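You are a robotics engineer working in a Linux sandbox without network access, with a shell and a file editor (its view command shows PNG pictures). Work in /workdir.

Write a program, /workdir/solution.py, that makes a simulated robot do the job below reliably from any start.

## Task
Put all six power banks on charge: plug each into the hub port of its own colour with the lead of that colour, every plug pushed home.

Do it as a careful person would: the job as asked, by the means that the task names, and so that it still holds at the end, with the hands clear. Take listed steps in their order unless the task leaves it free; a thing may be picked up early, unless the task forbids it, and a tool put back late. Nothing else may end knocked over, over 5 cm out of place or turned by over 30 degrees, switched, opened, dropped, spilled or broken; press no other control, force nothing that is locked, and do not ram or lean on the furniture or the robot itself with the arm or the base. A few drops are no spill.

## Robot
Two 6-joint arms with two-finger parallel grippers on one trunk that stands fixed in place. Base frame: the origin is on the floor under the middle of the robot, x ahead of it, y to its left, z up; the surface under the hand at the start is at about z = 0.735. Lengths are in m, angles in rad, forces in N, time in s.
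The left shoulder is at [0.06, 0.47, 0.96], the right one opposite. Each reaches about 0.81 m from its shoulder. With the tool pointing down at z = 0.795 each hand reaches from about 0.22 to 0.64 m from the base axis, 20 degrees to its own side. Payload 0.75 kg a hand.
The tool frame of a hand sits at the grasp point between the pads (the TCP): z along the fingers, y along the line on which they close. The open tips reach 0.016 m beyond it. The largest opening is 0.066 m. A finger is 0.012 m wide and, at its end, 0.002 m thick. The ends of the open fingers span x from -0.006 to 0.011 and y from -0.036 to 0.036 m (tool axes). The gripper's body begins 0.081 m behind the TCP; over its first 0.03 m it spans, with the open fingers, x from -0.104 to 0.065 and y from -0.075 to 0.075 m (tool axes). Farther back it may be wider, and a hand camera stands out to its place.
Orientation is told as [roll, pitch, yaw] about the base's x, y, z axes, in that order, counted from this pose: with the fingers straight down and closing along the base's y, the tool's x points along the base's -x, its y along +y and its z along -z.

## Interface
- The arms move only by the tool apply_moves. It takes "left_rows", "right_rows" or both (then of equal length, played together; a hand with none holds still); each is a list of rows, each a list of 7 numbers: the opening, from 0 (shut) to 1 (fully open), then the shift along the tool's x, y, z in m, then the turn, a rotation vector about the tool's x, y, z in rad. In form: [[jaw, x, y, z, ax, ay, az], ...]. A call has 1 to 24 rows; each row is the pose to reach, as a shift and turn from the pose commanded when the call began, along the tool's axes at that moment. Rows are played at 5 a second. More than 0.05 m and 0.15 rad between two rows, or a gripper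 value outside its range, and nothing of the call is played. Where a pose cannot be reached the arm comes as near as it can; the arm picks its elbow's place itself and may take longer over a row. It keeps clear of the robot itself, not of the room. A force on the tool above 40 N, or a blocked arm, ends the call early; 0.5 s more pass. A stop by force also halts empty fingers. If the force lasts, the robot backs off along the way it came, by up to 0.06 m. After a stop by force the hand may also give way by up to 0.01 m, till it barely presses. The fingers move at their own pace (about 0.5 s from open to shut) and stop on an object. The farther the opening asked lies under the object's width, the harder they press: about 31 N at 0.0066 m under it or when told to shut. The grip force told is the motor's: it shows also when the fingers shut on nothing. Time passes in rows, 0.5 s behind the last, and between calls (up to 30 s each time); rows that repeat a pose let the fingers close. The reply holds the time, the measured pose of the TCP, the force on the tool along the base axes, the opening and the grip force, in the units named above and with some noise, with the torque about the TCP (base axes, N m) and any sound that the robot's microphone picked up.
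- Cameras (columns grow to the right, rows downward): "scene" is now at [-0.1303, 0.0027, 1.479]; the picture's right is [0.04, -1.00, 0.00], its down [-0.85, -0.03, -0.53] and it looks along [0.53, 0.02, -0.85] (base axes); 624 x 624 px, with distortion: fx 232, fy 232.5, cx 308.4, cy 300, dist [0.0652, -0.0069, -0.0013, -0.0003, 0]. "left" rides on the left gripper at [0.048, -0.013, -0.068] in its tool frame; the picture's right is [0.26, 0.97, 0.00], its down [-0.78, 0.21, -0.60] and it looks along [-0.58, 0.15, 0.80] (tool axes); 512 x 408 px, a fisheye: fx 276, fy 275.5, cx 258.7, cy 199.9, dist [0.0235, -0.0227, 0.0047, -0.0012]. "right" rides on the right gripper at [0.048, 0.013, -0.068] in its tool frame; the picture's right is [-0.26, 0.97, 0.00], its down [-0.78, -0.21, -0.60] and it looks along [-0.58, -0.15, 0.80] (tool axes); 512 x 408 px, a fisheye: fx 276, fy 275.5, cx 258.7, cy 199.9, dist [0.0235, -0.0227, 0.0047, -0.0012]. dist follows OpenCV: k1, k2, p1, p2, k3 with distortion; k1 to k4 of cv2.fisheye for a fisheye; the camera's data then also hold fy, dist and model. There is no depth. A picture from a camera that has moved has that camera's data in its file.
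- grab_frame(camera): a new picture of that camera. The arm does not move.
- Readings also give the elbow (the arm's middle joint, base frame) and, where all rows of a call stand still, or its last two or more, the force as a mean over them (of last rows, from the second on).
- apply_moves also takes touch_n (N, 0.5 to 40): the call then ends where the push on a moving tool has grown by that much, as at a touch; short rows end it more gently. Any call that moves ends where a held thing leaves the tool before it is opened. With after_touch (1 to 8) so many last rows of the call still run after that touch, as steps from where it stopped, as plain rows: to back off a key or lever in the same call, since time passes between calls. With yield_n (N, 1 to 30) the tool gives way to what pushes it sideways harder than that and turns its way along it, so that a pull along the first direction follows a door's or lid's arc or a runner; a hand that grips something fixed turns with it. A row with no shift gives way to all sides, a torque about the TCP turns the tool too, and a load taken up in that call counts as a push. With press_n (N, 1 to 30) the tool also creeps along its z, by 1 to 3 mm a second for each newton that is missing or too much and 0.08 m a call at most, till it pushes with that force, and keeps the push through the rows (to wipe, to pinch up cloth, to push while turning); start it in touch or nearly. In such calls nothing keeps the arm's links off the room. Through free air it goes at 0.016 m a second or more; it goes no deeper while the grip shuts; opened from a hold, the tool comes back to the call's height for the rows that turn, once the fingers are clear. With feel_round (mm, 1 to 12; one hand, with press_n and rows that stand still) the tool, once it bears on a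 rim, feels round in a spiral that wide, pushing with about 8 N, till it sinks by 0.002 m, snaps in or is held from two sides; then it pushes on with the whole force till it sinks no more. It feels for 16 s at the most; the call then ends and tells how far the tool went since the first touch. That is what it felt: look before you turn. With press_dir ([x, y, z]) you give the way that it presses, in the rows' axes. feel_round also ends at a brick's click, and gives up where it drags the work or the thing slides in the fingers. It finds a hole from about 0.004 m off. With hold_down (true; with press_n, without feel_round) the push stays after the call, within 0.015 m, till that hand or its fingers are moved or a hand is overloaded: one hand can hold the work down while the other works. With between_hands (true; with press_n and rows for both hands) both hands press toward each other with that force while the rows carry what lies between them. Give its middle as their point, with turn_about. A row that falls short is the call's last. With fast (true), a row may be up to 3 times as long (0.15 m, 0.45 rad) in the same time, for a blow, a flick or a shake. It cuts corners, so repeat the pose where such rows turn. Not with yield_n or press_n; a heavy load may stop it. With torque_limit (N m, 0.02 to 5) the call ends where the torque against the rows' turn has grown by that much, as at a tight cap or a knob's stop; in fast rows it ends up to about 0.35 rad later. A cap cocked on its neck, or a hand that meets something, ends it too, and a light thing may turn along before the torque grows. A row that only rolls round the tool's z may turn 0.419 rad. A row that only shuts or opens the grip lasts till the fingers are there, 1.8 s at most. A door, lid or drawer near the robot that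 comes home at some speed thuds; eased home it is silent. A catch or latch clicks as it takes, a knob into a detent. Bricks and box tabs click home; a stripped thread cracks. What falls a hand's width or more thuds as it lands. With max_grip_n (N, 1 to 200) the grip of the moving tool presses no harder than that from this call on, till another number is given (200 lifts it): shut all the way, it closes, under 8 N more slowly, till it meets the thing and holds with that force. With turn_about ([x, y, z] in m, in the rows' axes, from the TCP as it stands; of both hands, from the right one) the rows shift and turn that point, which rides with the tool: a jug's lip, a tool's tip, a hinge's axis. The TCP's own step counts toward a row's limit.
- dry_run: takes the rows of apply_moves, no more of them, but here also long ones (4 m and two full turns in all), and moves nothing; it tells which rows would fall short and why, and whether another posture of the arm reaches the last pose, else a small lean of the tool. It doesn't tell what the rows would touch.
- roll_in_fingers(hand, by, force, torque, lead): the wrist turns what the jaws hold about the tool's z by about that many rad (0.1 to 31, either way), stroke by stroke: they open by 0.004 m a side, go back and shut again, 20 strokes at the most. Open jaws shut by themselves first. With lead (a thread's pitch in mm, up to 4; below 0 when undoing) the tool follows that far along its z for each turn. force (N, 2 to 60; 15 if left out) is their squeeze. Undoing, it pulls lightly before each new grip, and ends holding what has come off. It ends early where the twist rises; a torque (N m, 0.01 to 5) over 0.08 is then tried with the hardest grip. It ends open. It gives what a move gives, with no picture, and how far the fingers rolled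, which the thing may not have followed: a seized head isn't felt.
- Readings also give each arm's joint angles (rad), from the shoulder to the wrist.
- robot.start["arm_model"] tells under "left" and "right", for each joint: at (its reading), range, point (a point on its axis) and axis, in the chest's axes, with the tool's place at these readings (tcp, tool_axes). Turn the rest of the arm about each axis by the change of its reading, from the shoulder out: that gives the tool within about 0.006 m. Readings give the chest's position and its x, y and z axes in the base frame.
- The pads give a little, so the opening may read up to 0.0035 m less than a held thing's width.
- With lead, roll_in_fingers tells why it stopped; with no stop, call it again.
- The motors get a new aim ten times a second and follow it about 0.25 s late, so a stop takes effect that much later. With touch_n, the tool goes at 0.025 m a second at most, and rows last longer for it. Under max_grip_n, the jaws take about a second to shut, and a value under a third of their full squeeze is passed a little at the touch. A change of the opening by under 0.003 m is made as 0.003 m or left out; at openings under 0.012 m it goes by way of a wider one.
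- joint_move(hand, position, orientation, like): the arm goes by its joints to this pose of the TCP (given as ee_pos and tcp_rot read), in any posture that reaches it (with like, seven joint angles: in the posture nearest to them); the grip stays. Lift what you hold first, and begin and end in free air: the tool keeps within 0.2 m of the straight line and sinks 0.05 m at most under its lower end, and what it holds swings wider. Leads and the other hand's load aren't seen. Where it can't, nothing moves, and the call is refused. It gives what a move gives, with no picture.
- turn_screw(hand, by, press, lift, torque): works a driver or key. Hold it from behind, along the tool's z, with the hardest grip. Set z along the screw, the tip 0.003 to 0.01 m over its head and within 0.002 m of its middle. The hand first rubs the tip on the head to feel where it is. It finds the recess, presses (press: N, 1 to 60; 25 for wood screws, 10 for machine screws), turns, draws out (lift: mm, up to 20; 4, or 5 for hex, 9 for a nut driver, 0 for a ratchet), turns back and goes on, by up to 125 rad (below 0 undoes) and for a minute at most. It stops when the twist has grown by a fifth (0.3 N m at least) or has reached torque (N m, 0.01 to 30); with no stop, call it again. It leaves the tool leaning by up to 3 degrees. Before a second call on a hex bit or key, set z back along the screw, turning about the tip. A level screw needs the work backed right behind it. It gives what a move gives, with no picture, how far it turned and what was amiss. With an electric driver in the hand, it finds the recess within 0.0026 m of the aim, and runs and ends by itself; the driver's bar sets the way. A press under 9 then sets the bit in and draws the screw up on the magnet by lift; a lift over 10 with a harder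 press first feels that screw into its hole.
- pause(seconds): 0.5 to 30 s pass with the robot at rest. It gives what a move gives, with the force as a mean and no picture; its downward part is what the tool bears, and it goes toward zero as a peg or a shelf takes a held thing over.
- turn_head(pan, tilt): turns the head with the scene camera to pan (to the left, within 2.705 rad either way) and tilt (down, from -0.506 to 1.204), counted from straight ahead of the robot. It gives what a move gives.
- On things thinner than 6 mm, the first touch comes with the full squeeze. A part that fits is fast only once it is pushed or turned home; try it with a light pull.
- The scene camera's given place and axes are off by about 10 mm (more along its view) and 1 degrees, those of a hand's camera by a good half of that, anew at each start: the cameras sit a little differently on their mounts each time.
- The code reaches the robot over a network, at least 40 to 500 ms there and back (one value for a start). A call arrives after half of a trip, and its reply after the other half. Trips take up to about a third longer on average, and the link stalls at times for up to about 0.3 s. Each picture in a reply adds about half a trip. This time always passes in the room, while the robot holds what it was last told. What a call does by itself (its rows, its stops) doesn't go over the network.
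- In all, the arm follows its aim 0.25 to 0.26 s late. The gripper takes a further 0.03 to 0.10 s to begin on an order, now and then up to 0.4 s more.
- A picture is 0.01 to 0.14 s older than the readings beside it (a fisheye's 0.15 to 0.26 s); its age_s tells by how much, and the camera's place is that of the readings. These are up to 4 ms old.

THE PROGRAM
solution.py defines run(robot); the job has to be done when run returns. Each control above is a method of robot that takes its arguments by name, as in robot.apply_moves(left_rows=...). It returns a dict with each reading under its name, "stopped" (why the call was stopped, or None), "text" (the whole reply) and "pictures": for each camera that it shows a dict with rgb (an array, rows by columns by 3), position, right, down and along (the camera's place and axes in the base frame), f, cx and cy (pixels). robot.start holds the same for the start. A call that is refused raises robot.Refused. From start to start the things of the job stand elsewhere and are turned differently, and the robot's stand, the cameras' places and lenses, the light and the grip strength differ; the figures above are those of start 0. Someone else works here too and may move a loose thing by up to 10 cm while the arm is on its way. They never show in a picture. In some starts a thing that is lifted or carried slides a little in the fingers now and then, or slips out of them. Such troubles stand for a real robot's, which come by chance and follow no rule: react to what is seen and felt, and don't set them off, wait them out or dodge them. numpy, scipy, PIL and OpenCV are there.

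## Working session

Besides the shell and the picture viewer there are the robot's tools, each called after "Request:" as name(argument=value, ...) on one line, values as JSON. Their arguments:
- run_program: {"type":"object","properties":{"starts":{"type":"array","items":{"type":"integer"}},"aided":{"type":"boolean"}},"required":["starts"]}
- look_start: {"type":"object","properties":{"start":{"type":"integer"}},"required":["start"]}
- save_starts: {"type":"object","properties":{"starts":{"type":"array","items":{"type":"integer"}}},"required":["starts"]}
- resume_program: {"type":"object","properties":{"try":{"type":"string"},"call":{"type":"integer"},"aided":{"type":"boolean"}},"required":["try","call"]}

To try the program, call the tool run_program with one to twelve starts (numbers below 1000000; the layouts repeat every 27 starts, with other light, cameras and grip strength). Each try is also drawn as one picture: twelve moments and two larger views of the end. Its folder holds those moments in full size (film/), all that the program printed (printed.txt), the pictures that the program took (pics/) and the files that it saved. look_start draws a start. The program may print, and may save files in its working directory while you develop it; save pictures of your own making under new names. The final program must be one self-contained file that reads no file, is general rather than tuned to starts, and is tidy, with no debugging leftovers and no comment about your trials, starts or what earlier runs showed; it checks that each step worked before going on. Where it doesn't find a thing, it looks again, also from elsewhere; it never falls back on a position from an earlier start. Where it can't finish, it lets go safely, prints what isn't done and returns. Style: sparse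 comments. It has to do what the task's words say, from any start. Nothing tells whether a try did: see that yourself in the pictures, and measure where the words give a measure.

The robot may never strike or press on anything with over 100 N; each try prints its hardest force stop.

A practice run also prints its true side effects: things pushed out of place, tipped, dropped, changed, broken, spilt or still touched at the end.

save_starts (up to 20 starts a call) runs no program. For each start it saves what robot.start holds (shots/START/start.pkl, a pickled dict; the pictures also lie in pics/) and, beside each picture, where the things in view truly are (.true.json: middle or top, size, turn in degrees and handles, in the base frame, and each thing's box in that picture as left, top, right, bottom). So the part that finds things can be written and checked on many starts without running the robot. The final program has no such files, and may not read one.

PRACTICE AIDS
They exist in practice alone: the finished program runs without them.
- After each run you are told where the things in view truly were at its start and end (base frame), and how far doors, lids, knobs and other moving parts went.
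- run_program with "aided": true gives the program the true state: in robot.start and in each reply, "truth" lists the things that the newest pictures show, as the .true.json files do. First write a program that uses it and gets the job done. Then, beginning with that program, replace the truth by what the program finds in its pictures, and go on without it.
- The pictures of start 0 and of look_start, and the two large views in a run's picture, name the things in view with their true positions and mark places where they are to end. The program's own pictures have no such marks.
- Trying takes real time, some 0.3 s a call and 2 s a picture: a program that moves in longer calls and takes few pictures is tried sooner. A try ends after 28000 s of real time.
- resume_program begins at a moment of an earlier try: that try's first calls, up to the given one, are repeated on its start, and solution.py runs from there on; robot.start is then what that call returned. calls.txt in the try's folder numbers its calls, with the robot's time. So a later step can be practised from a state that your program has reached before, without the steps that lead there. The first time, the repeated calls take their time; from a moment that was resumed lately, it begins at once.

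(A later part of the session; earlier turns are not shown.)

```bash
cd /workdir; cat > lib0.py <<'EOF'
import numpy as np, cv2, pickle, time
from scipy.spatial.transform import Rotation as Rot
R0 = np.diag([-1.0, 1.0, -1.0])
def rpy(r,p,y): return Rot.from_euler('xyz',[r,p,y]).as_matrix() @ R0
class A:
    def __init__(s, robot):
        s.r=robot; s.last=robot.start; s.log=[]
        s.cmd={h:s.pose(h) for h in ('left','right')}
        s.jaw={'left':1.0,'right':1.0}
    def pose(s,h):
        return np.array(s.last[h+'_ee_pos']), rpy(*s.last[h+'_tcp_rot'])
    def rows(s,h,p,R,jaw=None,step=0.04,astep=0.12,hold=0,n=None):
        p0,R0_=s.cmd[h]
        d=R0_.T@(np.array(p)-p0); w=Rot.from_matrix(R0_.T@R).as_rotvec()
        if n is None: n=int(max(1,np.ceil(np.linalg.norm(d)/step),np.ceil(np.linalg.norm(w)/astep)))
        j=s.jaw[h] if jaw is None else jaw
        return [[j,*(d*min(1,(i+1)/n)),*(w*min(1,(i+1)/n))] for i in range(n+hold)]
    def go(s,h,p,R,jaw=None,step=0.04,astep=0.12,hold=0,**kw):
        rows=s.rows(h,p,R,jaw,step,astep,hold)
        rows=[[float(x) for x in r] for r in rows]
        s.last=s.r.apply_moves(**{h+'_rows':rows},**kw)
        s.cmd[h]=(np.array(p,float),R); s.jaw[h]=rows[-1][0]
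        pm,Rm=s.pose(h)
        print(h,'cmd',np.round(p,4),'err mm',np.round((pm-p)*1e3,1),'rot',np.round(np.degrees(Rot.from_matrix(Rm@R.T).as_rotvec()),2),'F',s.last[h+'_ft_force'],'stop',s.last['stopped'],'pics',list(s.last.get('pictures',{})),'t',s.last['time'])
        return s.last
    def pic(s,cam,tag=''):
        r=s.r.grab_frame(camera=cam)
        s.log.append((tag,cam,r,s.last if 'left_ee_pos' not in r else None))
        return r
    def save(s,name='log.pkl'):
        pickle.dump(s.log,open(name,'wb'))
EOF
cat lib0.py > solution.py; cat >> solution.py <<'EOF'
def run(robot):
    a=A(robot)
    print(robot.start.get('truth'))
    print([m for m in dir(robot)])
    r=a.go('right',[0.35,-0.35,1.0],rpy(0,0,0))
    print(r['text']); print(r.keys())
    r=a.go('left',[0.35,0.35,1.0],rpy(0,0,0))
    r=a.pic('scene'); print(r['text']); print(r.keys())
    a.go('left',[0.40,0.10,0.95],rpy(0,0,0)); a.pic('left')
    a.go('left',[0.38,0.10,0.85],rpy(0,0,0)); a.pic('left')
    a.go('left',[0.38,0.10,0.80],rpy(0,0,0)); a.pic('left')
    a.go('left',[0.38,0.10,0.78],rpy(0,-0.5,0)); a.pic('left')
    a.go('left',[0.38,0.10,0.78],rpy(0,-0.5,0),jaw=0.25,hold=3); a.pic('left')
    a.go('left',[0.38,0.10,0.87],rpy(0,0,0),jaw=0.0); a.pic('left')
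    a.go('left',[0.48,0.10,0.87],rpy(0,0,0),jaw=1); a.pic('left')
    a.go('left',[0.52,0.10,0.85],rpy(0,0,0),jaw=1); a.pic('left'); a.pic('scene')
    a.go('left',[0.52,0.25,0.95],rpy(0,0,0),jaw=1); a.pic('left')
    a.save()
EOF
```

```text
(no output)
```

Request:
run_program(starts=[0], aided=true)

```text
start 0: the program ran to its end; ended at 18 s after 22 calls; force stops 0; side effects: none; picture: runs/004_start0/film.png
truly, at the start (base frame, m): short red lead middle [0.46, 0.337, 0.737]; wide red plug middle [0.535, 0.378, 0.739], turned -75.0 degrees; narrow red plug middle [0.546, 0.34, 0.739], turned -75.0 degrees; short yellow lead middle [0.275, 0.21, 0.737]; wide yellow plug middle [0.348, 0.255, 0.739], turned -71.0 degrees; narrow yellow plug middle [0.361, 0.217, 0.739], turned -71.0 degrees; short green lead middle [0.428, 0.53, 0.737]; wide green plug middle [0.512, 0.513, 0.739], turned -115.0 degrees; narrow green plug middle [0.495, 0.477, 0.739], turned -115.0 degrees; short blue lead middle [0.455, -0.352, 0.738]; wide blue plug middle [0.515, -0.29, 0.74], turned -57.0 degrees; narrow blue plug middle [0.536, -0.324, 0.739], turned -59.0 degrees; short pink lead middle [0.508, -0.287, 0.737]; wide pink plug middle [0.591, -0.269, 0.739], turned -92.0 degrees; narrow pink plug middle [0.591, -0.309, 0.739], turned -91.0 degrees; short white lead middle [0.353, -0.184, 0.737]
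truly, at the end (base frame, m): short red lead middle [0.46, 0.337, 0.737]; wide red plug middle [0.535, 0.378, 0.739], turned -75.0 degrees; narrow red plug middle [0.546, 0.34, 0.739], turned -75.0 degrees; short yellow lead middle [0.275, 0.21, 0.737]; wide yellow plug middle [0.348, 0.255, 0.739], turned -71.0 degrees; narrow yellow plug middle [0.361, 0.217, 0.739], turned -71.0 degrees; short green lead middle [0.428, 0.53, 0.737]; wide green plug middle [0.512, 0.513, 0.739], turned -115.0 degrees; narrow green plug middle [0.495, 0.477, 0.739], turned -115.0 degrees; short blue lead middle [0.455, -0.352, 0.738]; wide blue plug middle [0.515, -0.29, 0.74], turned -57.0 degrees; narrow blue plug middle [0.536, -0.324, 0.739], turned -59.0 degrees; short pink lead middle [0.508, -0.287, 0.737]; wide pink plug middle [0.591, -0.269, 0.739], turned -92.0 degrees; narrow pink plug middle [0.591, -0.309, 0.739], turned -91.0 degrees; short white lead middle [0.353, -0.184, 0.737]
2 -0.12] F [8.3, 2.8, 1.2] stop None pics [] t 2.4
time: 2.4
left_ee_pos: [0.394, 0.3051, 1.0913]
left_tcp_rot: [0.007, 0.014, 0.0]
left_ft_force: [2.3, -1.2, 2.2]
left_torque: [0.1, 0.18, 0.0]
left_width: 0.0661
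left_grasp_force: 0.2
left_joint angles: [0.459, 0.061, 0.0, 1.393, 0.0, 1.703, 0.457]
left_elbow: [0.1299, 0.4361, 1.2562]
right_ee_pos: [0.3502, -0.3477, 0.9972]
right_tcp_rot: [0.004, 0.009, -0.002]
right_ft_force: [8.3, 2.8, 1.2]
right_torque: [-0.15, 0.03, 0.01]
right_width: 0.0661
right_grasp_force: 0.0
right_joint angles: [0.394, -0.117, 0.0, 1.916, 0.007, 1.349, 0.393]
right_elbow: [0.0819, -0.461, 1.2649]
right joints allow a turn about the tool's z of: [2.618, -3.316]
chest position: [0.0, -0.0002, 0.96]
chest axes: [[1.0, 0.0, 0.0], [0.0, 1.0, 0.0], [0.0, 0.0, 1.0]]
head pan, tilt: [0.037, 1.014]
dict_keys(['stopped', 'text', 'time', 'left_ee_pos', 'left_tcp_rot', 'left_ft_force', 'left_torque', 'left_width', 'left_grasp_force', 'left_joint angles', 'left_elbow', 'right_ee_pos', 'right_tcp_rot', 'right_ft_force', 'right_torque', 'right_width', 'right_grasp_force', 'right_joint angles', 'right_elbow', "right joints allow a turn about the tool's z of", 'chest position', 'chest axes', 'head pan, tilt', 'truth', 'pictures'])
left cmd [0.35 0.35 1.  ] err mm [ 0.3 -0.5 -0.1] rot [ 0.23  0.52 -0.23] F [8.5, -3.2, 1.4] stop None pics [] t 3.6
taken
dict_keys(['stopped', 'text', 'taken', 'truth', 'pictures'])
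left cmd [0.4  0.1  0.95] err mm [-1.   2.7 -0.6] rot [ 0.4   0.11 -0.29] F [-9.6, 9.1, -2.2] stop None pics [] t 5.8
left cmd [0.38 0.1  0.85] err mm [3.8 0.3 4.7] rot [-0.   -0.29 -0.11] F [0.5, 0.1, 3.1] stop None pics [] t 7.1
left cmd [0.38 0.1  0.8 ] err mm [ 4.2 -0.5  5.2] rot [-0.06 -0.4  -0.11] F [1.6, -1.8, 3.9] stop None pics [] t 8.3
left cmd [0.38 0.1  0.78] err mm [ 2.5  3.2 -7.3] rot [0.96 0.34 0.63] F [5.7, -8.5, -4.7] stop None pics [] t 10.1
left cmd [0.38 0.1  0.78] err mm [ 3.   3.5 -7. ] rot [1.06 0.06 0.4 ] F [5.0, -8.3, -4.5] stop None pics [] t 12.0
left cmd [0.38 0.1  0.87] err mm [ 1.5  3.3 -6.5] rot [ 0.92 -0.17  0.17] F [-3.8, 5.2, -2.2] stop None pics [] t 13.9
left cmd [0.48 0.1  0.87] err mm [ 0.9  0.1 -0.1] rot [ 0.52 -0.11  0.23] F [-12.0, 10.9, -1.2] stop None pics [] t 15.2
left cmd [0.52 0.1  0.85] err mm [ 1.7  1.2 -1.8] rot [0.57 0.12 0.11] F [-16.2, 11.2, -0.6] stop None pics [] t 16.4
left cmd [0.52 0.25 0.95] err mm [ 5.8 -0.6 -9.8] rot [0.63 0.57 0.17] F [15.6, -7.2, -0.1] stop None pics [] t 18.3
```

```bash
cd /workdir; ls runs/004_start0 runs/004_start0/pics; head -c 1500 runs/004_start0/printed.txt | tail -c 300;  grep -n "^\[" runs/004_start0/printed.txt | cut -c1-1500 | tail -1; cat runs/004_start0/calls.txt | cut -c1-200
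```

```text
runs/004_start0:
calls.txt
film
film.png
log.pkl
pics
printed.txt
solution.py

runs/004_start0/pics:
000_left.json
000_left.png
000_right.json
000_right.png
000_scene.json
000_scene.png
003_scene.json
003_scene.png
005_left.json
005_left.png
007_left.json
007_left.png
009_left.json
009_left.png
012_left.json
012_left.png
014_left.json
014_left.png
016_left.json
016_left.png
019_left.json
019_left.png
021_left.json
021_left.png
022_scene.json
022_scene.png
024_left.json
024_left.png
739], 'size': [0.016, 0.008, 0.045], 'yaw': -115.0, 'tilt': 90, 'foot_top_z': [0.735, 0.743]}, {'name': 'narrow green plug', 'centre': [0.495, 0.477, 0.739], 'size': [0.012, 0.008, 0.038], 'yaw': -115.0, 'tilt': 90, 'foot_top_z': [0.735, 0.743]}, {'name': 'short blue lead', 'centre': [0.455, -0.352,2:['Refused', '__class__', '__delattr__', '__dict__', '__dir__', '__doc__', '__eq__', '__firstlineno__', '__format__', '__ge__', '__getattr__', '__getattribute__', '__getstate__', '__gt__', '__hash__', '__init__', '__init_subclass__', '__le__', '__lt__', '__module__', '__ne__', '__new__', '__reduce__', '__reduce_ex__', '__repr__', '__setattr__', '__sizeof__', '__static_attributes__', '__str__', '__subclasshook__', '__weakref__', '_answer', '_n', 'start']
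1 2.4 s apply_moves
2 3.6 s apply_moves
3 3.7 s grab_frame
4 5.8 s apply_moves
5 5.9 s grab_frame
6 7.1 s apply_moves
7 7.2 s grab_frame
8 8.3 s apply_moves
9 8.4 s grab_frame
10 10.1 s apply_moves
11 10.2 s grab_frame
12 12.0 s apply_moves
13 12.1 s grab_frame
14 13.9 s apply_moves
15 14.0 s grab_frame
16 15.2 s apply_moves
17 15.3 s grab_frame
18 16.4 s apply_moves
19 16.5 s grab_frame
20 16.6 s grab_frame
21 18.3 s apply_moves
22 18.4 s grab_frame
```

View /workdir/runs/004_start0/film.png

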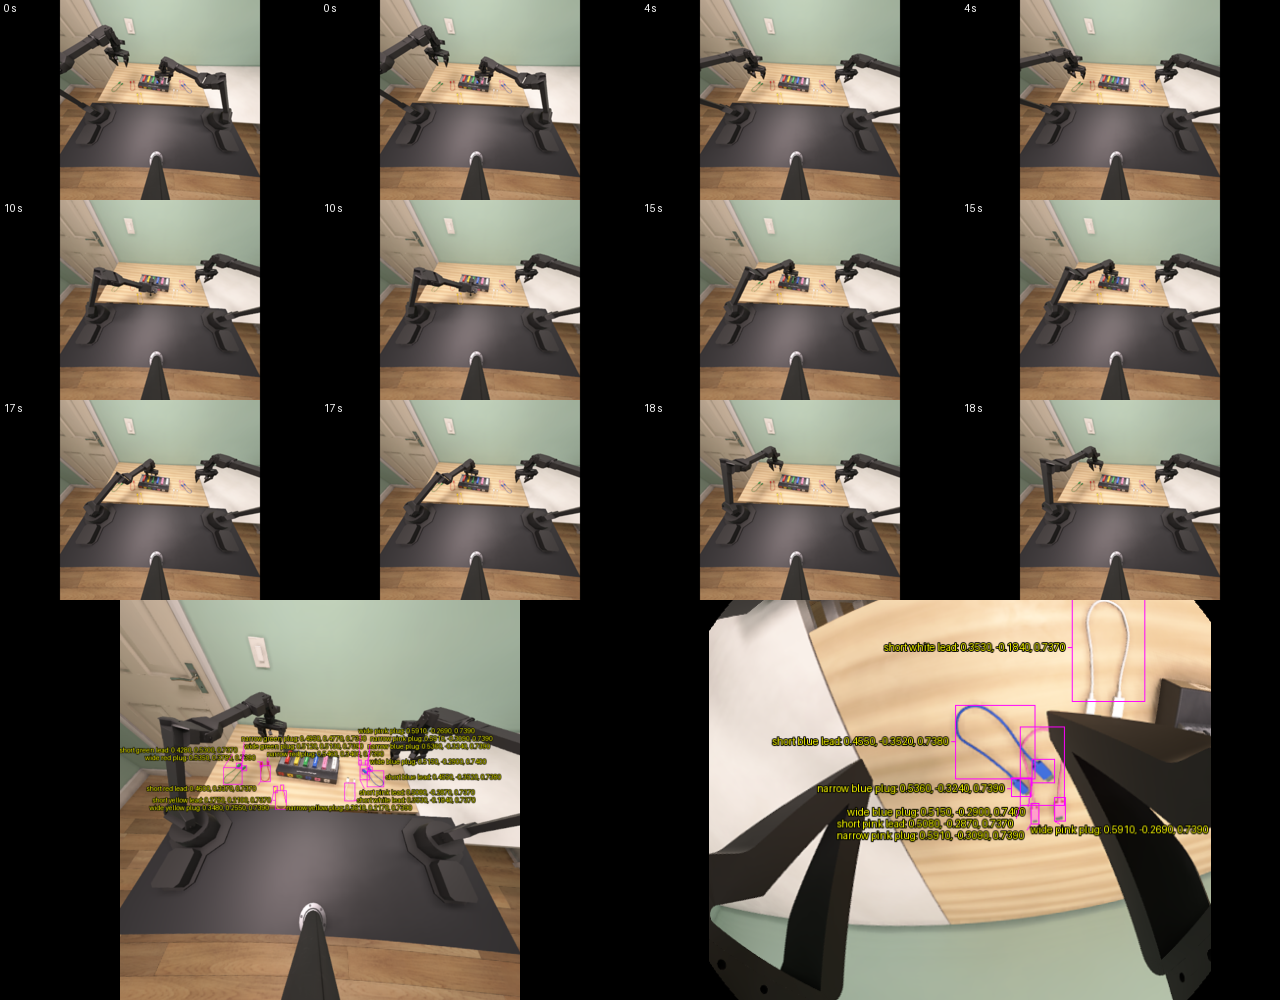

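```bash
cd /workdir; cat > mont.py <<'EOF'
import sys,cv2,numpy as np,os
def mont(files,out,cols=3,scale=1.0,flip=True,crop=None):
    ims=[]
    for f in files:
        im=cv2.imread(f) if isinstance(f,str) else f[:,:,::-1]
        if flip and im.shape[0]==408: im=im[::-1,::-1]
        if crop: im=im[crop[1]:crop[3],crop[0]:crop[2]]
        im=cv2.resize(np.ascontiguousarray(im),None,fx=scale,fy=scale,interpolation=cv2.INTER_CUBIC if scale>1 else cv2.INTER_AREA)
        if isinstance(f,str): cv2.putText(im,os.path.basename(f)[:-4],(3,14),0,0.5,(255,255,0),1)
        ims.append(im)
    h=max(i.shape[0] for i in ims); w=max(i.shape[1] for i in ims)
    rows=(len(ims)+cols-1)//cols
    G=np.zeros((rows*h,cols*w,3),np.uint8)
    for k,i in enumerate(ims): G[k//cols*h:k//cols*h+i.shape[0],k%cols*w:k%cols*w+i.shape[1]]=i
    cv2.imwrite(out,G)
if __name__=='__main__':
    mont(sys.argv[4:],sys.argv[1],int(sys.argv[2]),float(sys.argv[3]))
EOF
python3 mont.py tmp/a.png 3 1.2 runs/004_start0/pics/0{05,07,09,12,14,16,19,21,24}_left.png
```

```text
(no output)
```

View /workdir/tmp/a.png

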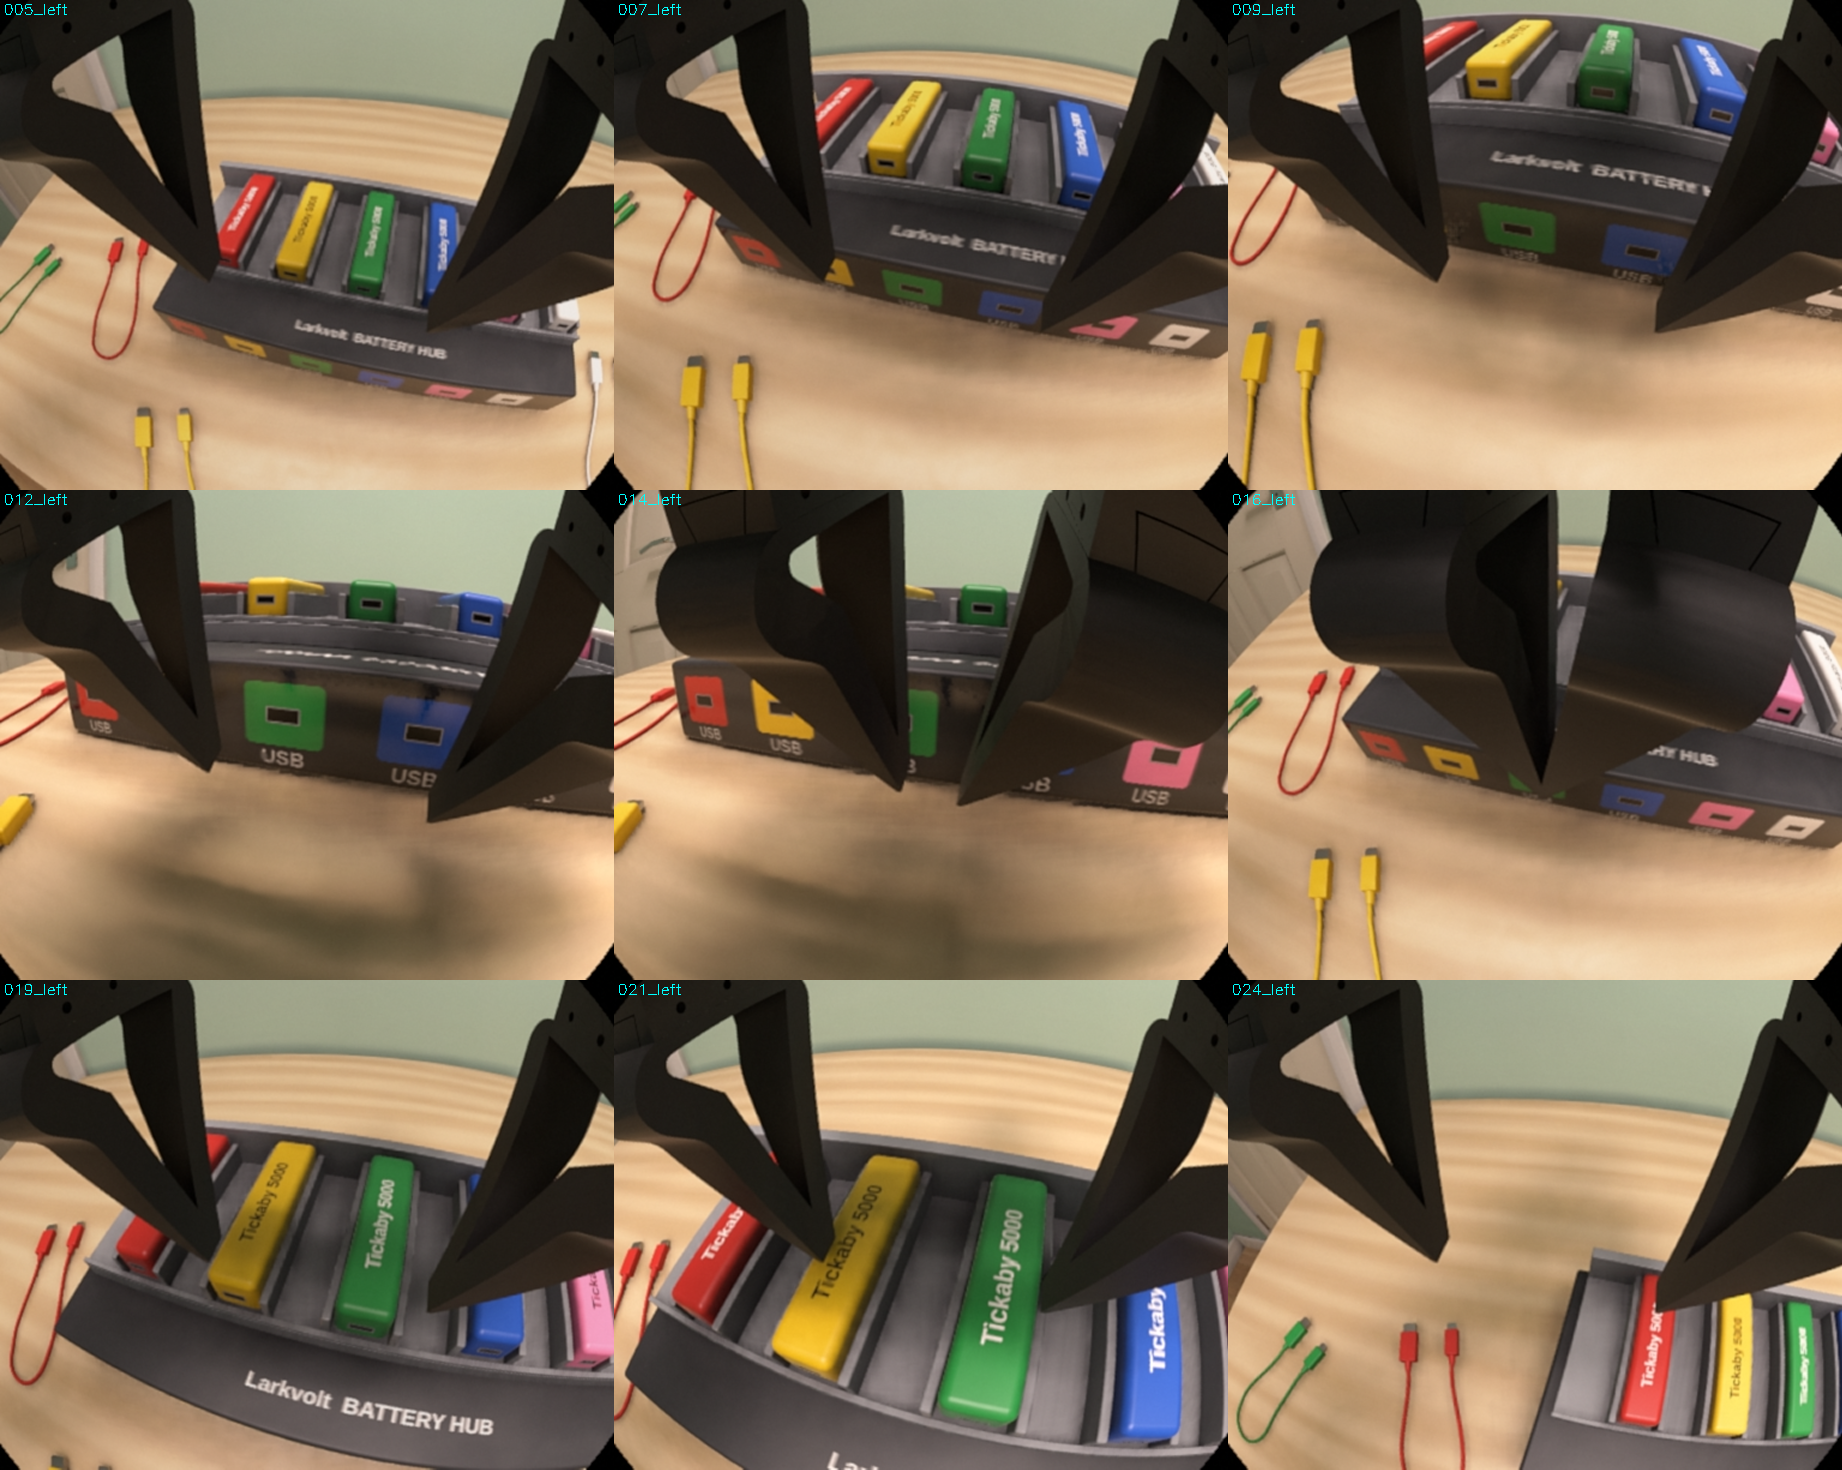

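```bash
cd /workdir; cat > cam.py <<'EOF'
import numpy as np, cv2, json
def load(path):
    d=json.load(open(path.replace('.png','.json'))); d['rgb']=cv2.imread(path)[:,:,::-1].copy(); return d
def campose(d):
    R=np.array([d['right'],d['down'],d['along']],float).T
    u,_,v=np.linalg.svd(R); return u@v, np.array(d['position'],float)
def proj_c(d,X):
    X=np.asarray(X,float); k=d['dist']
    if d['model']=='fisheye':
        r=np.hypot(X[...,0],X[...,1])+1e-12; t=np.arctan2(r,X[...,2]); t2=t*t
        s=t*(1+t2*(k[0]+t2*(k[1]+t2*(k[2]+t2*k[3]))))/r
        x,y=X[...,0]*s,X[...,1]*s
    else:
        a,b=X[...,0]/X[...,2],X[...,1]/X[...,2]; r2=a*a+b*b; s=1+r2*(k[0]+r2*(k[1]+r2*k[4]))
        x=a*s+2*k[2]*a*b+k[3]*(r2+2*a*a); y=b*s+k[2]*(r2+2*b*b)+2*k[3]*a*b
    return np.stack([d['f']*x+d['cx'],d['fy']*y+d['cy']],-1)
def proj(d,X,pose=None):
    R,p=pose or campose(d); return proj_c(d,(np.asarray(X)-p)@R)
def ray_c(d,uv):
    uv=np.asarray(uv,float); x=(uv[...,0]-d['cx'])/d['f']; y=(uv[...,1]-d['cy'])/d['fy']; k=d['dist']
    if d['model']=='fisheye':
        td=np.hypot(x,y)+1e-12; t=td.copy()
        for _ in range(8):
            t2=t*t; t=td/(1+t2*(k[0]+t2*(k[1]+t2*(k[2]+t2*k[3]))))
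        return np.stack([x/td*np.sin(t),y/td*np.sin(t),np.cos(t)],-1)
    K=np.array([[d['f'],0,d['cx']],[0,d['fy'],d['cy']],[0,0,1]])
    u=cv2.undistortPoints(uv.reshape(-1,1,2),K,np.array(k,float)).reshape(uv.shape)
    v=np.concatenate([u,np.ones(u.shape[:-1]+(1,))],-1); return v/np.linalg.norm(v,axis=-1,keepdims=True)
def onz(d,uv,z,pose=None):
    R,p=pose or campose(d); v=ray_c(d,uv)@R.T; return p+v*((z-p[2])/v[...,2])[...,None]
EOF
cat lib0.py > solution.py; cat >> solution.py <<'EOF'
def run(robot):
    a=A(robot)
    T={t['name']:t for t in robot.start['truth']}
    w=T['wide red plug']; yaw=np.radians(w['yaw']+90); c=np.array(w['centre']); d=np.array([np.cos(yaw),np.sin(yaw),0])
    R=rpy(0,0,yaw)
    a.go('right',[0.35,-0.25,1.0],rpy(0,0,0))
    g=c-0.008*d
    a.go('left',g+[0,0,0.15],R,hold=2); a.pic('left')
    a.go('left',g+[0,0,0.08],R,hold=2); a.pic('left')
    a.go('left',g+[0,0,0.04],R,jaw=0.55,hold=2); a.pic('left')
    a.go('left',g+[0,0,0.005],R,jaw=0.55,step=0.005,hold=2,touch_n=6); print(a.last['text']); a.pic('left')
    a.save()
EOF
```

```text
(no output)
```

Request:
run_program(starts=[0], aided=true)

```text
start 0: the program ran to its end; ended at 10 s after 9 calls; force stops 0; side effects: none; picture: runs/005_start0/film.png
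truly, at the start (base frame, m): short red lead middle [0.46, 0.337, 0.737]; wide red plug middle [0.535, 0.378, 0.739], turned -75.0 degrees; narrow red plug middle [0.546, 0.34, 0.739], turned -75.0 degrees; short yellow lead middle [0.275, 0.21, 0.737]; wide yellow plug middle [0.348, 0.255, 0.739], turned -71.0 degrees; narrow yellow plug middle [0.361, 0.217, 0.739], turned -71.0 degrees; short green lead middle [0.428, 0.53, 0.737]; wide green plug middle [0.512, 0.513, 0.739], turned -115.0 degrees; narrow green plug middle [0.495, 0.477, 0.739], turned -115.0 degrees; short blue lead middle [0.455, -0.352, 0.738]; wide blue plug middle [0.515, -0.29, 0.74], turned -57.0 degrees; narrow blue plug middle [0.536, -0.324, 0.739], turned -59.0 degrees; short pink lead middle [0.508, -0.287, 0.737]; wide pink plug middle [0.591, -0.269, 0.739], turned -92.0 degrees; narrow pink plug middle [0.591, -0.309, 0.739], turned -91.0 degrees; short white lead middle [0.353, -0.184, 0.737]
truly, at the end (base frame, m): short red lead middle [0.46, 0.337, 0.737]; wide red plug middle [0.535, 0.378, 0.739], turned -75.0 degrees; narrow red plug middle [0.546, 0.34, 0.739], turned -75.0 degrees; short yellow lead middle [0.275, 0.21, 0.737]; wide yellow plug middle [0.348, 0.255, 0.739], turned -71.0 degrees; narrow yellow plug middle [0.361, 0.217, 0.739], turned -71.0 degrees; short green lead middle [0.428, 0.53, 0.737]; wide green plug middle [0.512, 0.513, 0.739], turned -115.0 degrees; narrow green plug middle [0.495, 0.477, 0.739], turned -115.0 degrees; short blue lead middle [0.455, -0.352, 0.738]; wide blue plug middle [0.515, -0.29, 0.74], turned -57.0 degrees; narrow blue plug middle [0.536, -0.324, 0.739], turned -59.0 degrees; short pink lead middle [0.508,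 -0.287, 0.737]; wide pink plug middle [0.591, -0.269, 0.739], turned -92.0 degrees; narrow pink plug middle [0.591, -0.309, 0.739], turned -91.0 degrees; short white lead middle [0.353, -0.184, 0.737]
right cmd [ 0.35 -0.25  1.  ] err mm [ 1.2  0.7 -1.7] rot [ 0.11  0.4  -0.  ] F [7.9, 5.4, 1.5] stop None pics [] t 1.8
left cmd [0.5273 0.3759 0.889 ] err mm [-1.8  0.5  0.4] rot [-0.13  0.26 -0.5 ] F [-10.7, 2.9, 0.4] stop None pics [] t 4.2
left cmd [0.5273 0.3759 0.819 ] err mm [ 3.5 -0.9  5.2] rot [-0.29 -0.49 -0.51] F [-0.1, -0.9, 4.3] stop None pics [] t 5.8
left cmd [0.5273 0.3759 0.779 ] err mm [ 5.5 -1.7  5.2] rot [-0.31 -0.38  0.07] F [1.6, -0.3, 3.7] stop None pics [] t 7.1
left cmd [0.5273 0.3759 0.744 ] err mm [ 3.5 -1.2  8.1] rot [-0.47 -0.24  0.18] F [-6.3, 0.6, 1.0] stop stopped in row 10 (left hand): the force on the tool changed by as much as was asked; the commanded pose now lies on the row's line, as far along as the tool got pics [] t 9.8
time: 9.8
left_ee_pos: [0.5308, 0.3747, 0.7521]
left_tcp_rot: [-0.009, -0.002, 0.265]
left_ft_force: [-6.3, 0.6, 1.0]
left_mean force: [-1.47, 1.38, 8.04]
left_torque: [0.04, -0.27, -0.05]
left_width: 0.036
left_grasp_force: 0.1
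left_joint angles: [0.197, 0.742, 0.0, 1.511, 0.009, 0.883, 0.456]
left_elbow: [0.3019, 0.422, 1.141]
right_ee_pos: [0.3504, -0.2499, 0.9981]
right_tcp_rot: [0.002, 0.007, 0.002]
right_ft_force: [1.9, 0.5, 1.0]
right_mean force: [5.64, 4.38, 0.3]
right_torque: [-0.01, 0.19, 0.0]
right_width: 0.0661
right_grasp_force: 0.0
right_joint angles: [0.646, 0.04, 0.0, 1.731, 0.007, 1.377, 0.641]
right_elbow: [0.117, -0.4269, 1.2569]
left joints allow a turn about the tool's z of: [3.491, -2.618]
chest position: [0.0, -0.0002, 0.96]
chest axes: [[1.0, 0.0, 0.0], [0.0, 1.0, 0.0], [0.0, 0.0, 1.0]]
head pan, tilt: [0.037, 1.014]
stopped in row 10 (left hand): the force on the tool changed by as much as was asked; the commanded pose now lies on the row's line, as far along as the tool got
```

```bash
cd /workdir; r=$(ls -d runs/* | tail -1); python3 mont.py tmp/a.png 2 1.5 $(ls $r/pics/*_left.png | tail -n +2)
```

```text
(no output)
```

View /workdir/tmp/a.png

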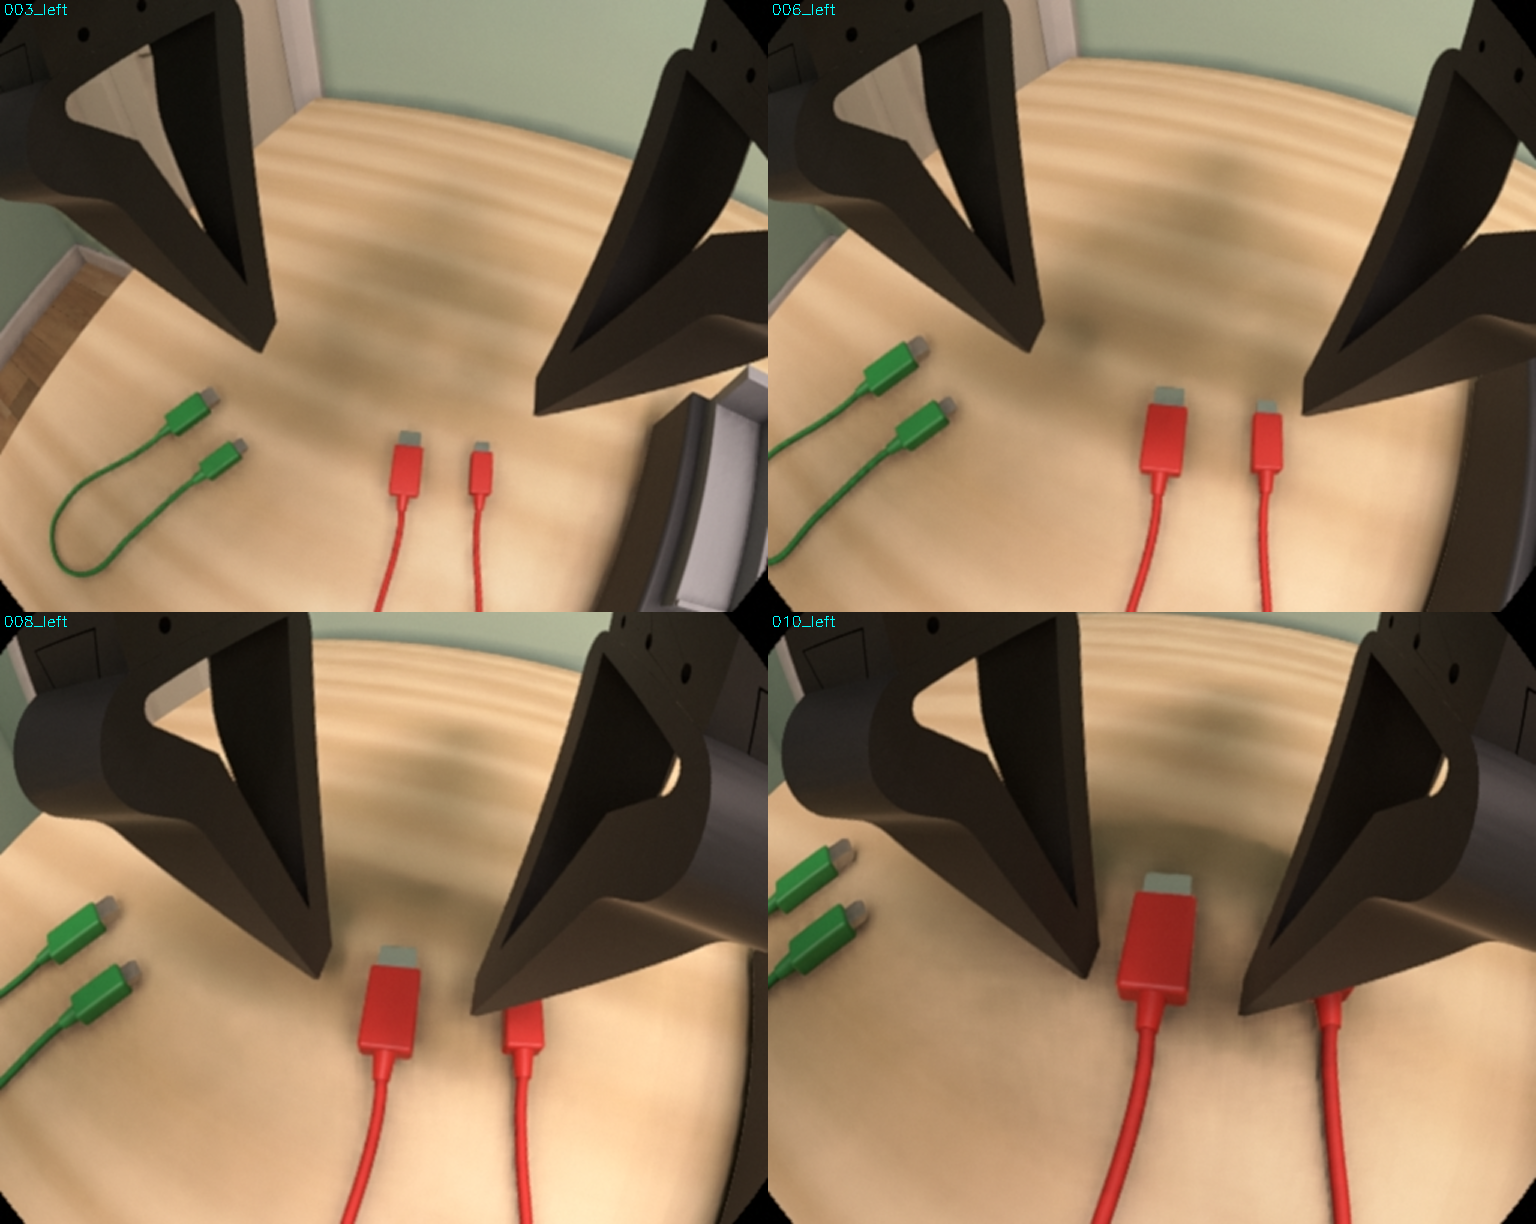

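```bash
cd /workdir; cat lib0.py > solution.py; cat >> solution.py <<'EOF'
def run(robot):
    a=A(robot)
    T={t['name']:t for t in robot.start['truth']}
    w=T['wide red plug']; yaw=np.radians(w['yaw']+90); c=np.array(w['centre']); d=np.array([np.cos(yaw),np.sin(yaw),0])
    R=rpy(0,0,yaw)
    a.go('right',[0.35,-0.2,0.95],rpy(0,0,0))
    a.go('right',[0.36,0.0,0.83],rpy(0,-0.6,1.2))
    g=c-0.011*d
    a.go('left',g+[0,0,0.15],R,hold=2)
    a.go('left',g+[0,0,0.04],R,jaw=0.55,hold=2)
    a.go('left',g+[0,0,0.0075],R,jaw=0.55,step=0.005,hold=2)
    a.go('left',g+[0,0,0.0075],R,jaw=0.0,hold=3); print(a.last['left_width'],a.last['left_grasp_force']); a.pic('left'); a.pic('right')
    a.go('left',g+[0,0,0.05],R,hold=2,step=0.02);  print(a.last['left_width'],a.last['left_grasp_force']); a.pic('left'); a.pic('right')
    a.go('left',[0.42,0.25,0.80],rpy(0,0,0),hold=2,step=0.02);  a.pic('left'); a.pic('right')
    a.go('left',[0.42,0.25,0.86],rpy(0,0,0),hold=2,step=0.02);  a.pic('left'); a.pic('right')
    a.go('left',[0.42,0.25,0.95],rpy(0,0,0),hold=2,step=0.02);  a.pic('left'); a.pic('right')
    a.go('left',[0.42,0.22,0.78],rpy(0,0,0),hold=2,step=0.02);  a.pic('left'); a.pic('right')
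    a.save()
EOF
```

```text
(no output)
```

Request:
run_program(starts=[0], aided=true)

```text
start 0: the program ran to its end; ended at 25 s after 23 calls; force stops 0; side effects: lead red a is still touched; lead red a does not stay where it was left; picture: runs/006_start0/film.png
truly, at the start (base frame, m): short red lead middle [0.46, 0.337, 0.737]; wide red plug middle [0.535, 0.378, 0.739], turned -75.0 degrees; narrow red plug middle [0.546, 0.34, 0.739], turned -75.0 degrees; short yellow lead middle [0.275, 0.21, 0.737]; wide yellow plug middle [0.348, 0.255, 0.739], turned -71.0 degrees; narrow yellow plug middle [0.361, 0.217, 0.739], turned -71.0 degrees; short green lead middle [0.428, 0.53, 0.737]; wide green plug middle [0.512, 0.513, 0.739], turned -115.0 degrees; narrow green plug middle [0.495, 0.477, 0.739], turned -115.0 degrees; short blue lead middle [0.455, -0.352, 0.738]; wide blue plug middle [0.515, -0.29, 0.74], turned -57.0 degrees; narrow blue plug middle [0.536, -0.324, 0.739], turned -59.0 degrees; short pink lead middle [0.508, -0.287, 0.737]; wide pink plug middle [0.591, -0.269, 0.739], turned -92.0 degrees; narrow pink plug middle [0.591, -0.309, 0.739], turned -91.0 degrees; short white lead middle [0.353, -0.184, 0.737]
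truly, at the end (base frame, m): short red lead middle [0.365, 0.239, 0.744]; wide red plug middle [0.434, 0.222, 0.783], turned -97.0 degrees; narrow red plug middle [0.437, 0.28, 0.739], turned -58.0 degrees; short yellow lead middle [0.275, 0.21, 0.737]; wide yellow plug middle [0.348, 0.255, 0.739], turned -71.0 degrees; narrow yellow plug middle [0.361, 0.218, 0.739], turned -71.0 degrees; short green lead middle [0.428, 0.53, 0.737]; wide green plug middle [0.512, 0.513, 0.739], turned -115.0 degrees; narrow green plug middle [0.495, 0.477, 0.739], turned -115.0 degrees; short blue lead middle [0.455, -0.352, 0.738]; wide blue plug middle [0.515, -0.29, 0.74], turned -57.0 degrees; short pink lead middle [0.508, -0.287, 0.737]; short white lead middle [0.353, -0.184, 0.737]; wide white plug middle [0.438, -0.177, 0.739], turned -99.0 degrees; narrow white plug middle [0.432, -0.217, 0.739], turned -99.0 degrees; red power bank middle [0.54, 0.191, 0.809], turned -97.0 degrees
right cmd [ 0.35 -0.2   0.95] err mm [ 0.3  1.1 -3.4] rot [-0.11  0.69 -0.29] F [8.0, 6.8, -0.4] stop None pics [] t 1.6
right cmd [0.36 0.   0.83] err mm [ 1.  -2.9  3.5] rot [-0.28 -0.25 -0.11] F [-4.3, -7.0, 3.0] stop None pics [] t 4.6
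left cmd [0.5244 0.3752 0.889 ] err mm [-2.3  0.1  0.4] rot [-0.23  0.18 -0.22] F [-11.6, 1.8, 0.9] stop None pics [] t 7.0
left cmd [0.5244 0.3752 0.779 ] err mm [ 3.4 -0.9  4.1] rot [-0.23 -0.24 -0.1 ] F [0.8, 0.2, 4.1] stop None pics [] t 8.6
left cmd [0.5244 0.3752 0.7465] err mm [ 3.8 -1.6  5.6] rot [-0.2  -0.35  0.01] F [-0.5, 0.3, 6.5] stop None pics [] t 11.0
left cmd [0.5244 0.3752 0.7465] err mm [ 3.7 -4.   5.5] rot [-0.31 -0.38  0.01] F [-1.7, 0.9, 6.0] stop None pics [] t 12.6
0.0148 31.2
left cmd [0.5244 0.3752 0.789 ] err mm [ -1.3  -1.6 -10. ] rot [0.02 1.01 0.01] F [9.8, -2.5, -6.1] stop None pics [] t 14.5
0.0148 31.1
left cmd [0.42 0.25 0.8 ] err mm [ 9.6 19.6 -6.2] rot [0.95 0.83 3.09] F [13.5, 1.0, -4.9] stop None pics [] t 17.6
left cmd [0.42 0.25 0.86] err mm [-2.7  2.2 -9.8] rot [0.8  1.2  0.16] F [0.2, -0.7, -7.2] stop None pics [] t 19.5
left cmd [0.42 0.25 0.95] err mm [ -0.3   1.  -10.3] rot [0.8  1.09 0.28] F [0.6, -0.1, -5.6] stop None pics [] t 21.8
left cmd [0.42 0.22 0.78] err mm [6.5 1.5 9.6] rot [-0.28 -0.69  0.69] F [-2.8, 3.4, 11.4] stop None pics [] t 24.9
```

```bash
cd /workdir; r=$(ls -d runs/* | tail -1); python3 mont.py tmp/a.png 4 0.95 $(ls $r/pics/*.png | grep -v 000_)
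```

```text
(no output)
```

View /workdir/tmp/a.png

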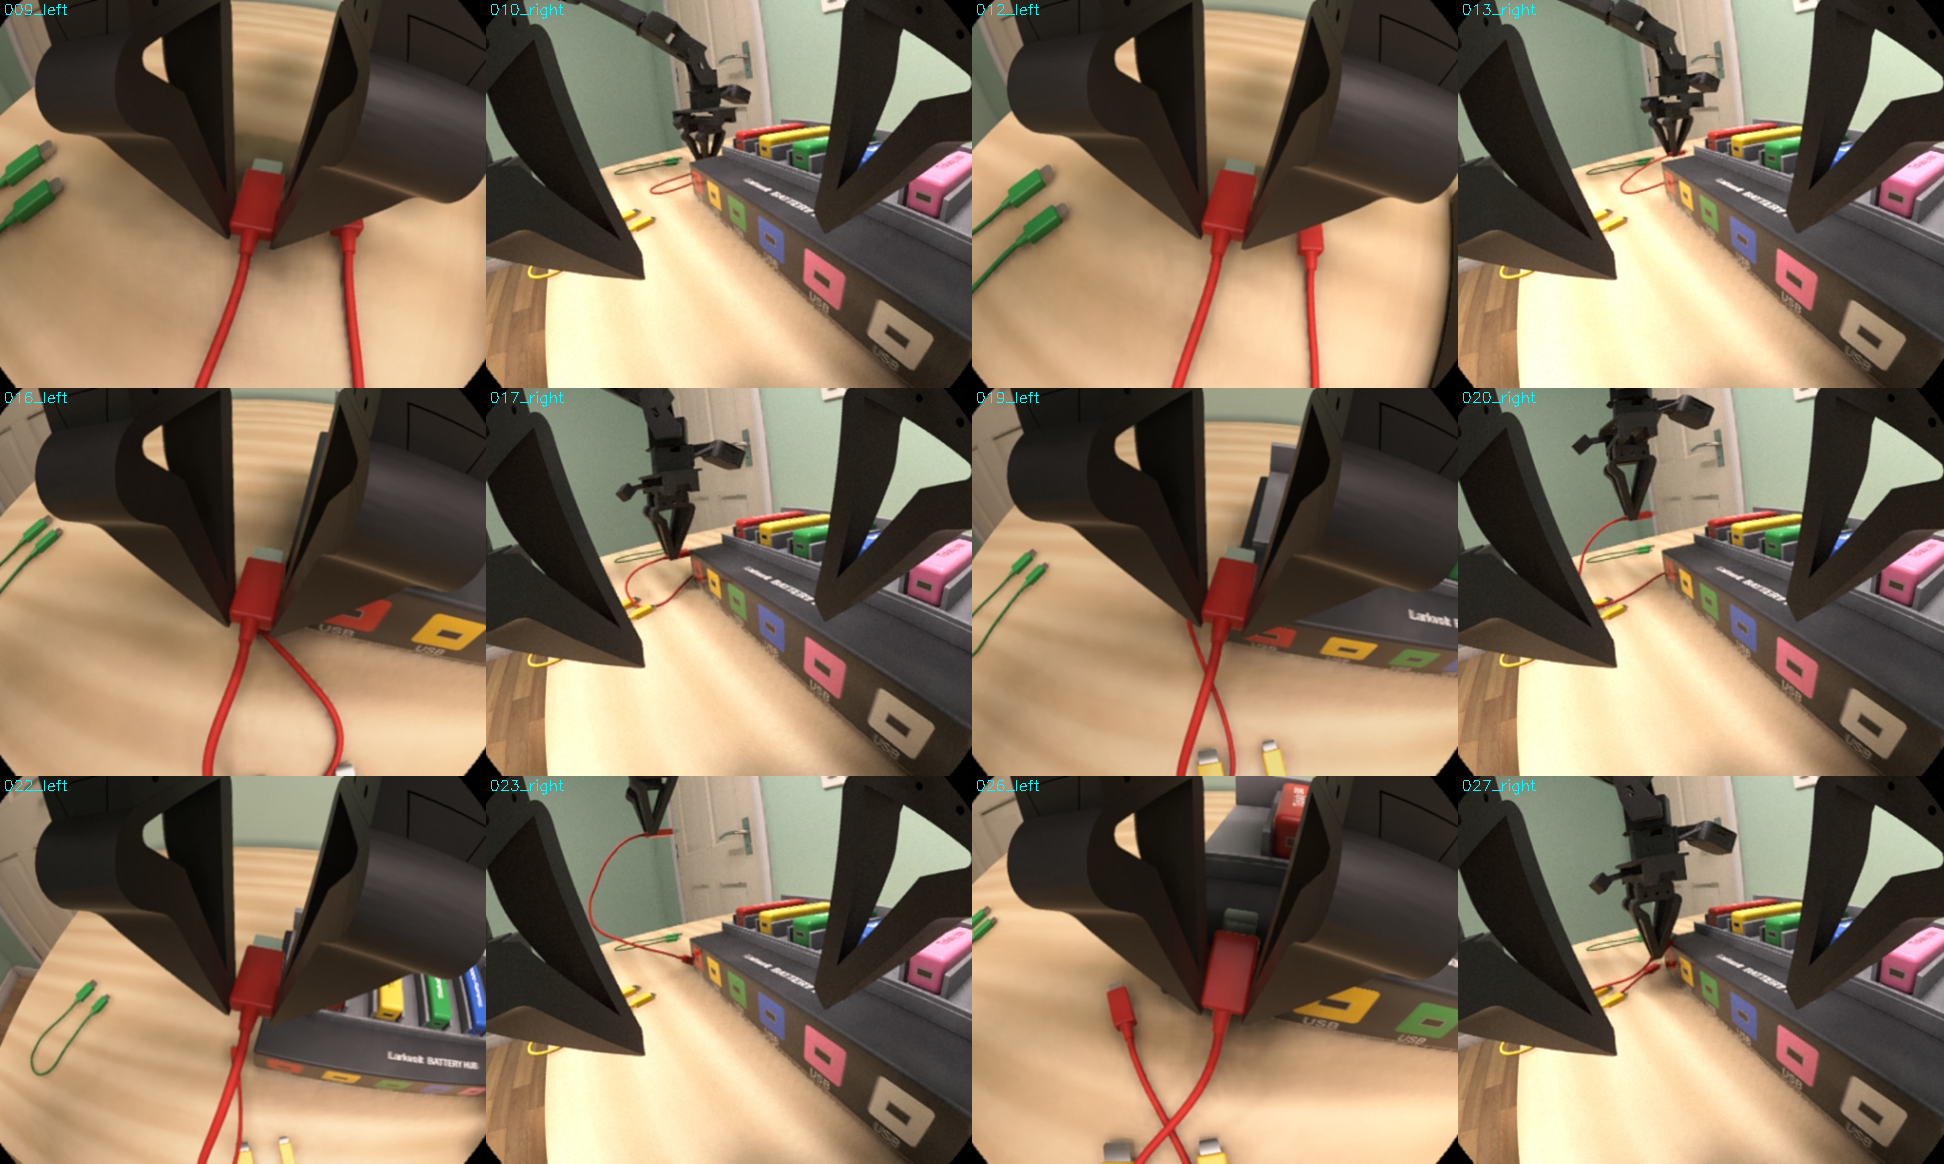

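```bash
cd /workdir; python3 -c "
import pickle
seen={}
for r in ['004_start0','006_start0']:
  L=pickle.load(open(f'runs/{r}/log.pkl','rb'))
  for tag,cam,r,last in L:
    print(cam,len(r['truth']),end='; ')
    for t in r['truth']:
        if 'plug' not in t['name'] and 'lead' not in t['name']: seen.setdefault(t['name'],t)
print()
for k,v in seen.items(): print(v)
print(L[0][2]['taken'], L[0][2].keys())
"

```

```text
scene 16; left 16; left 16; left 16; left 16; left 16; left 16; left 16; left 16; scene 16; left 16; left 16; right 16; left 16; right 16; left 16; right 16; left 16; right 16; left 16; right 16; left 16; right 16; 
 dict_keys(['stopped', 'text', 'taken', 'truth', 'pictures'])
```

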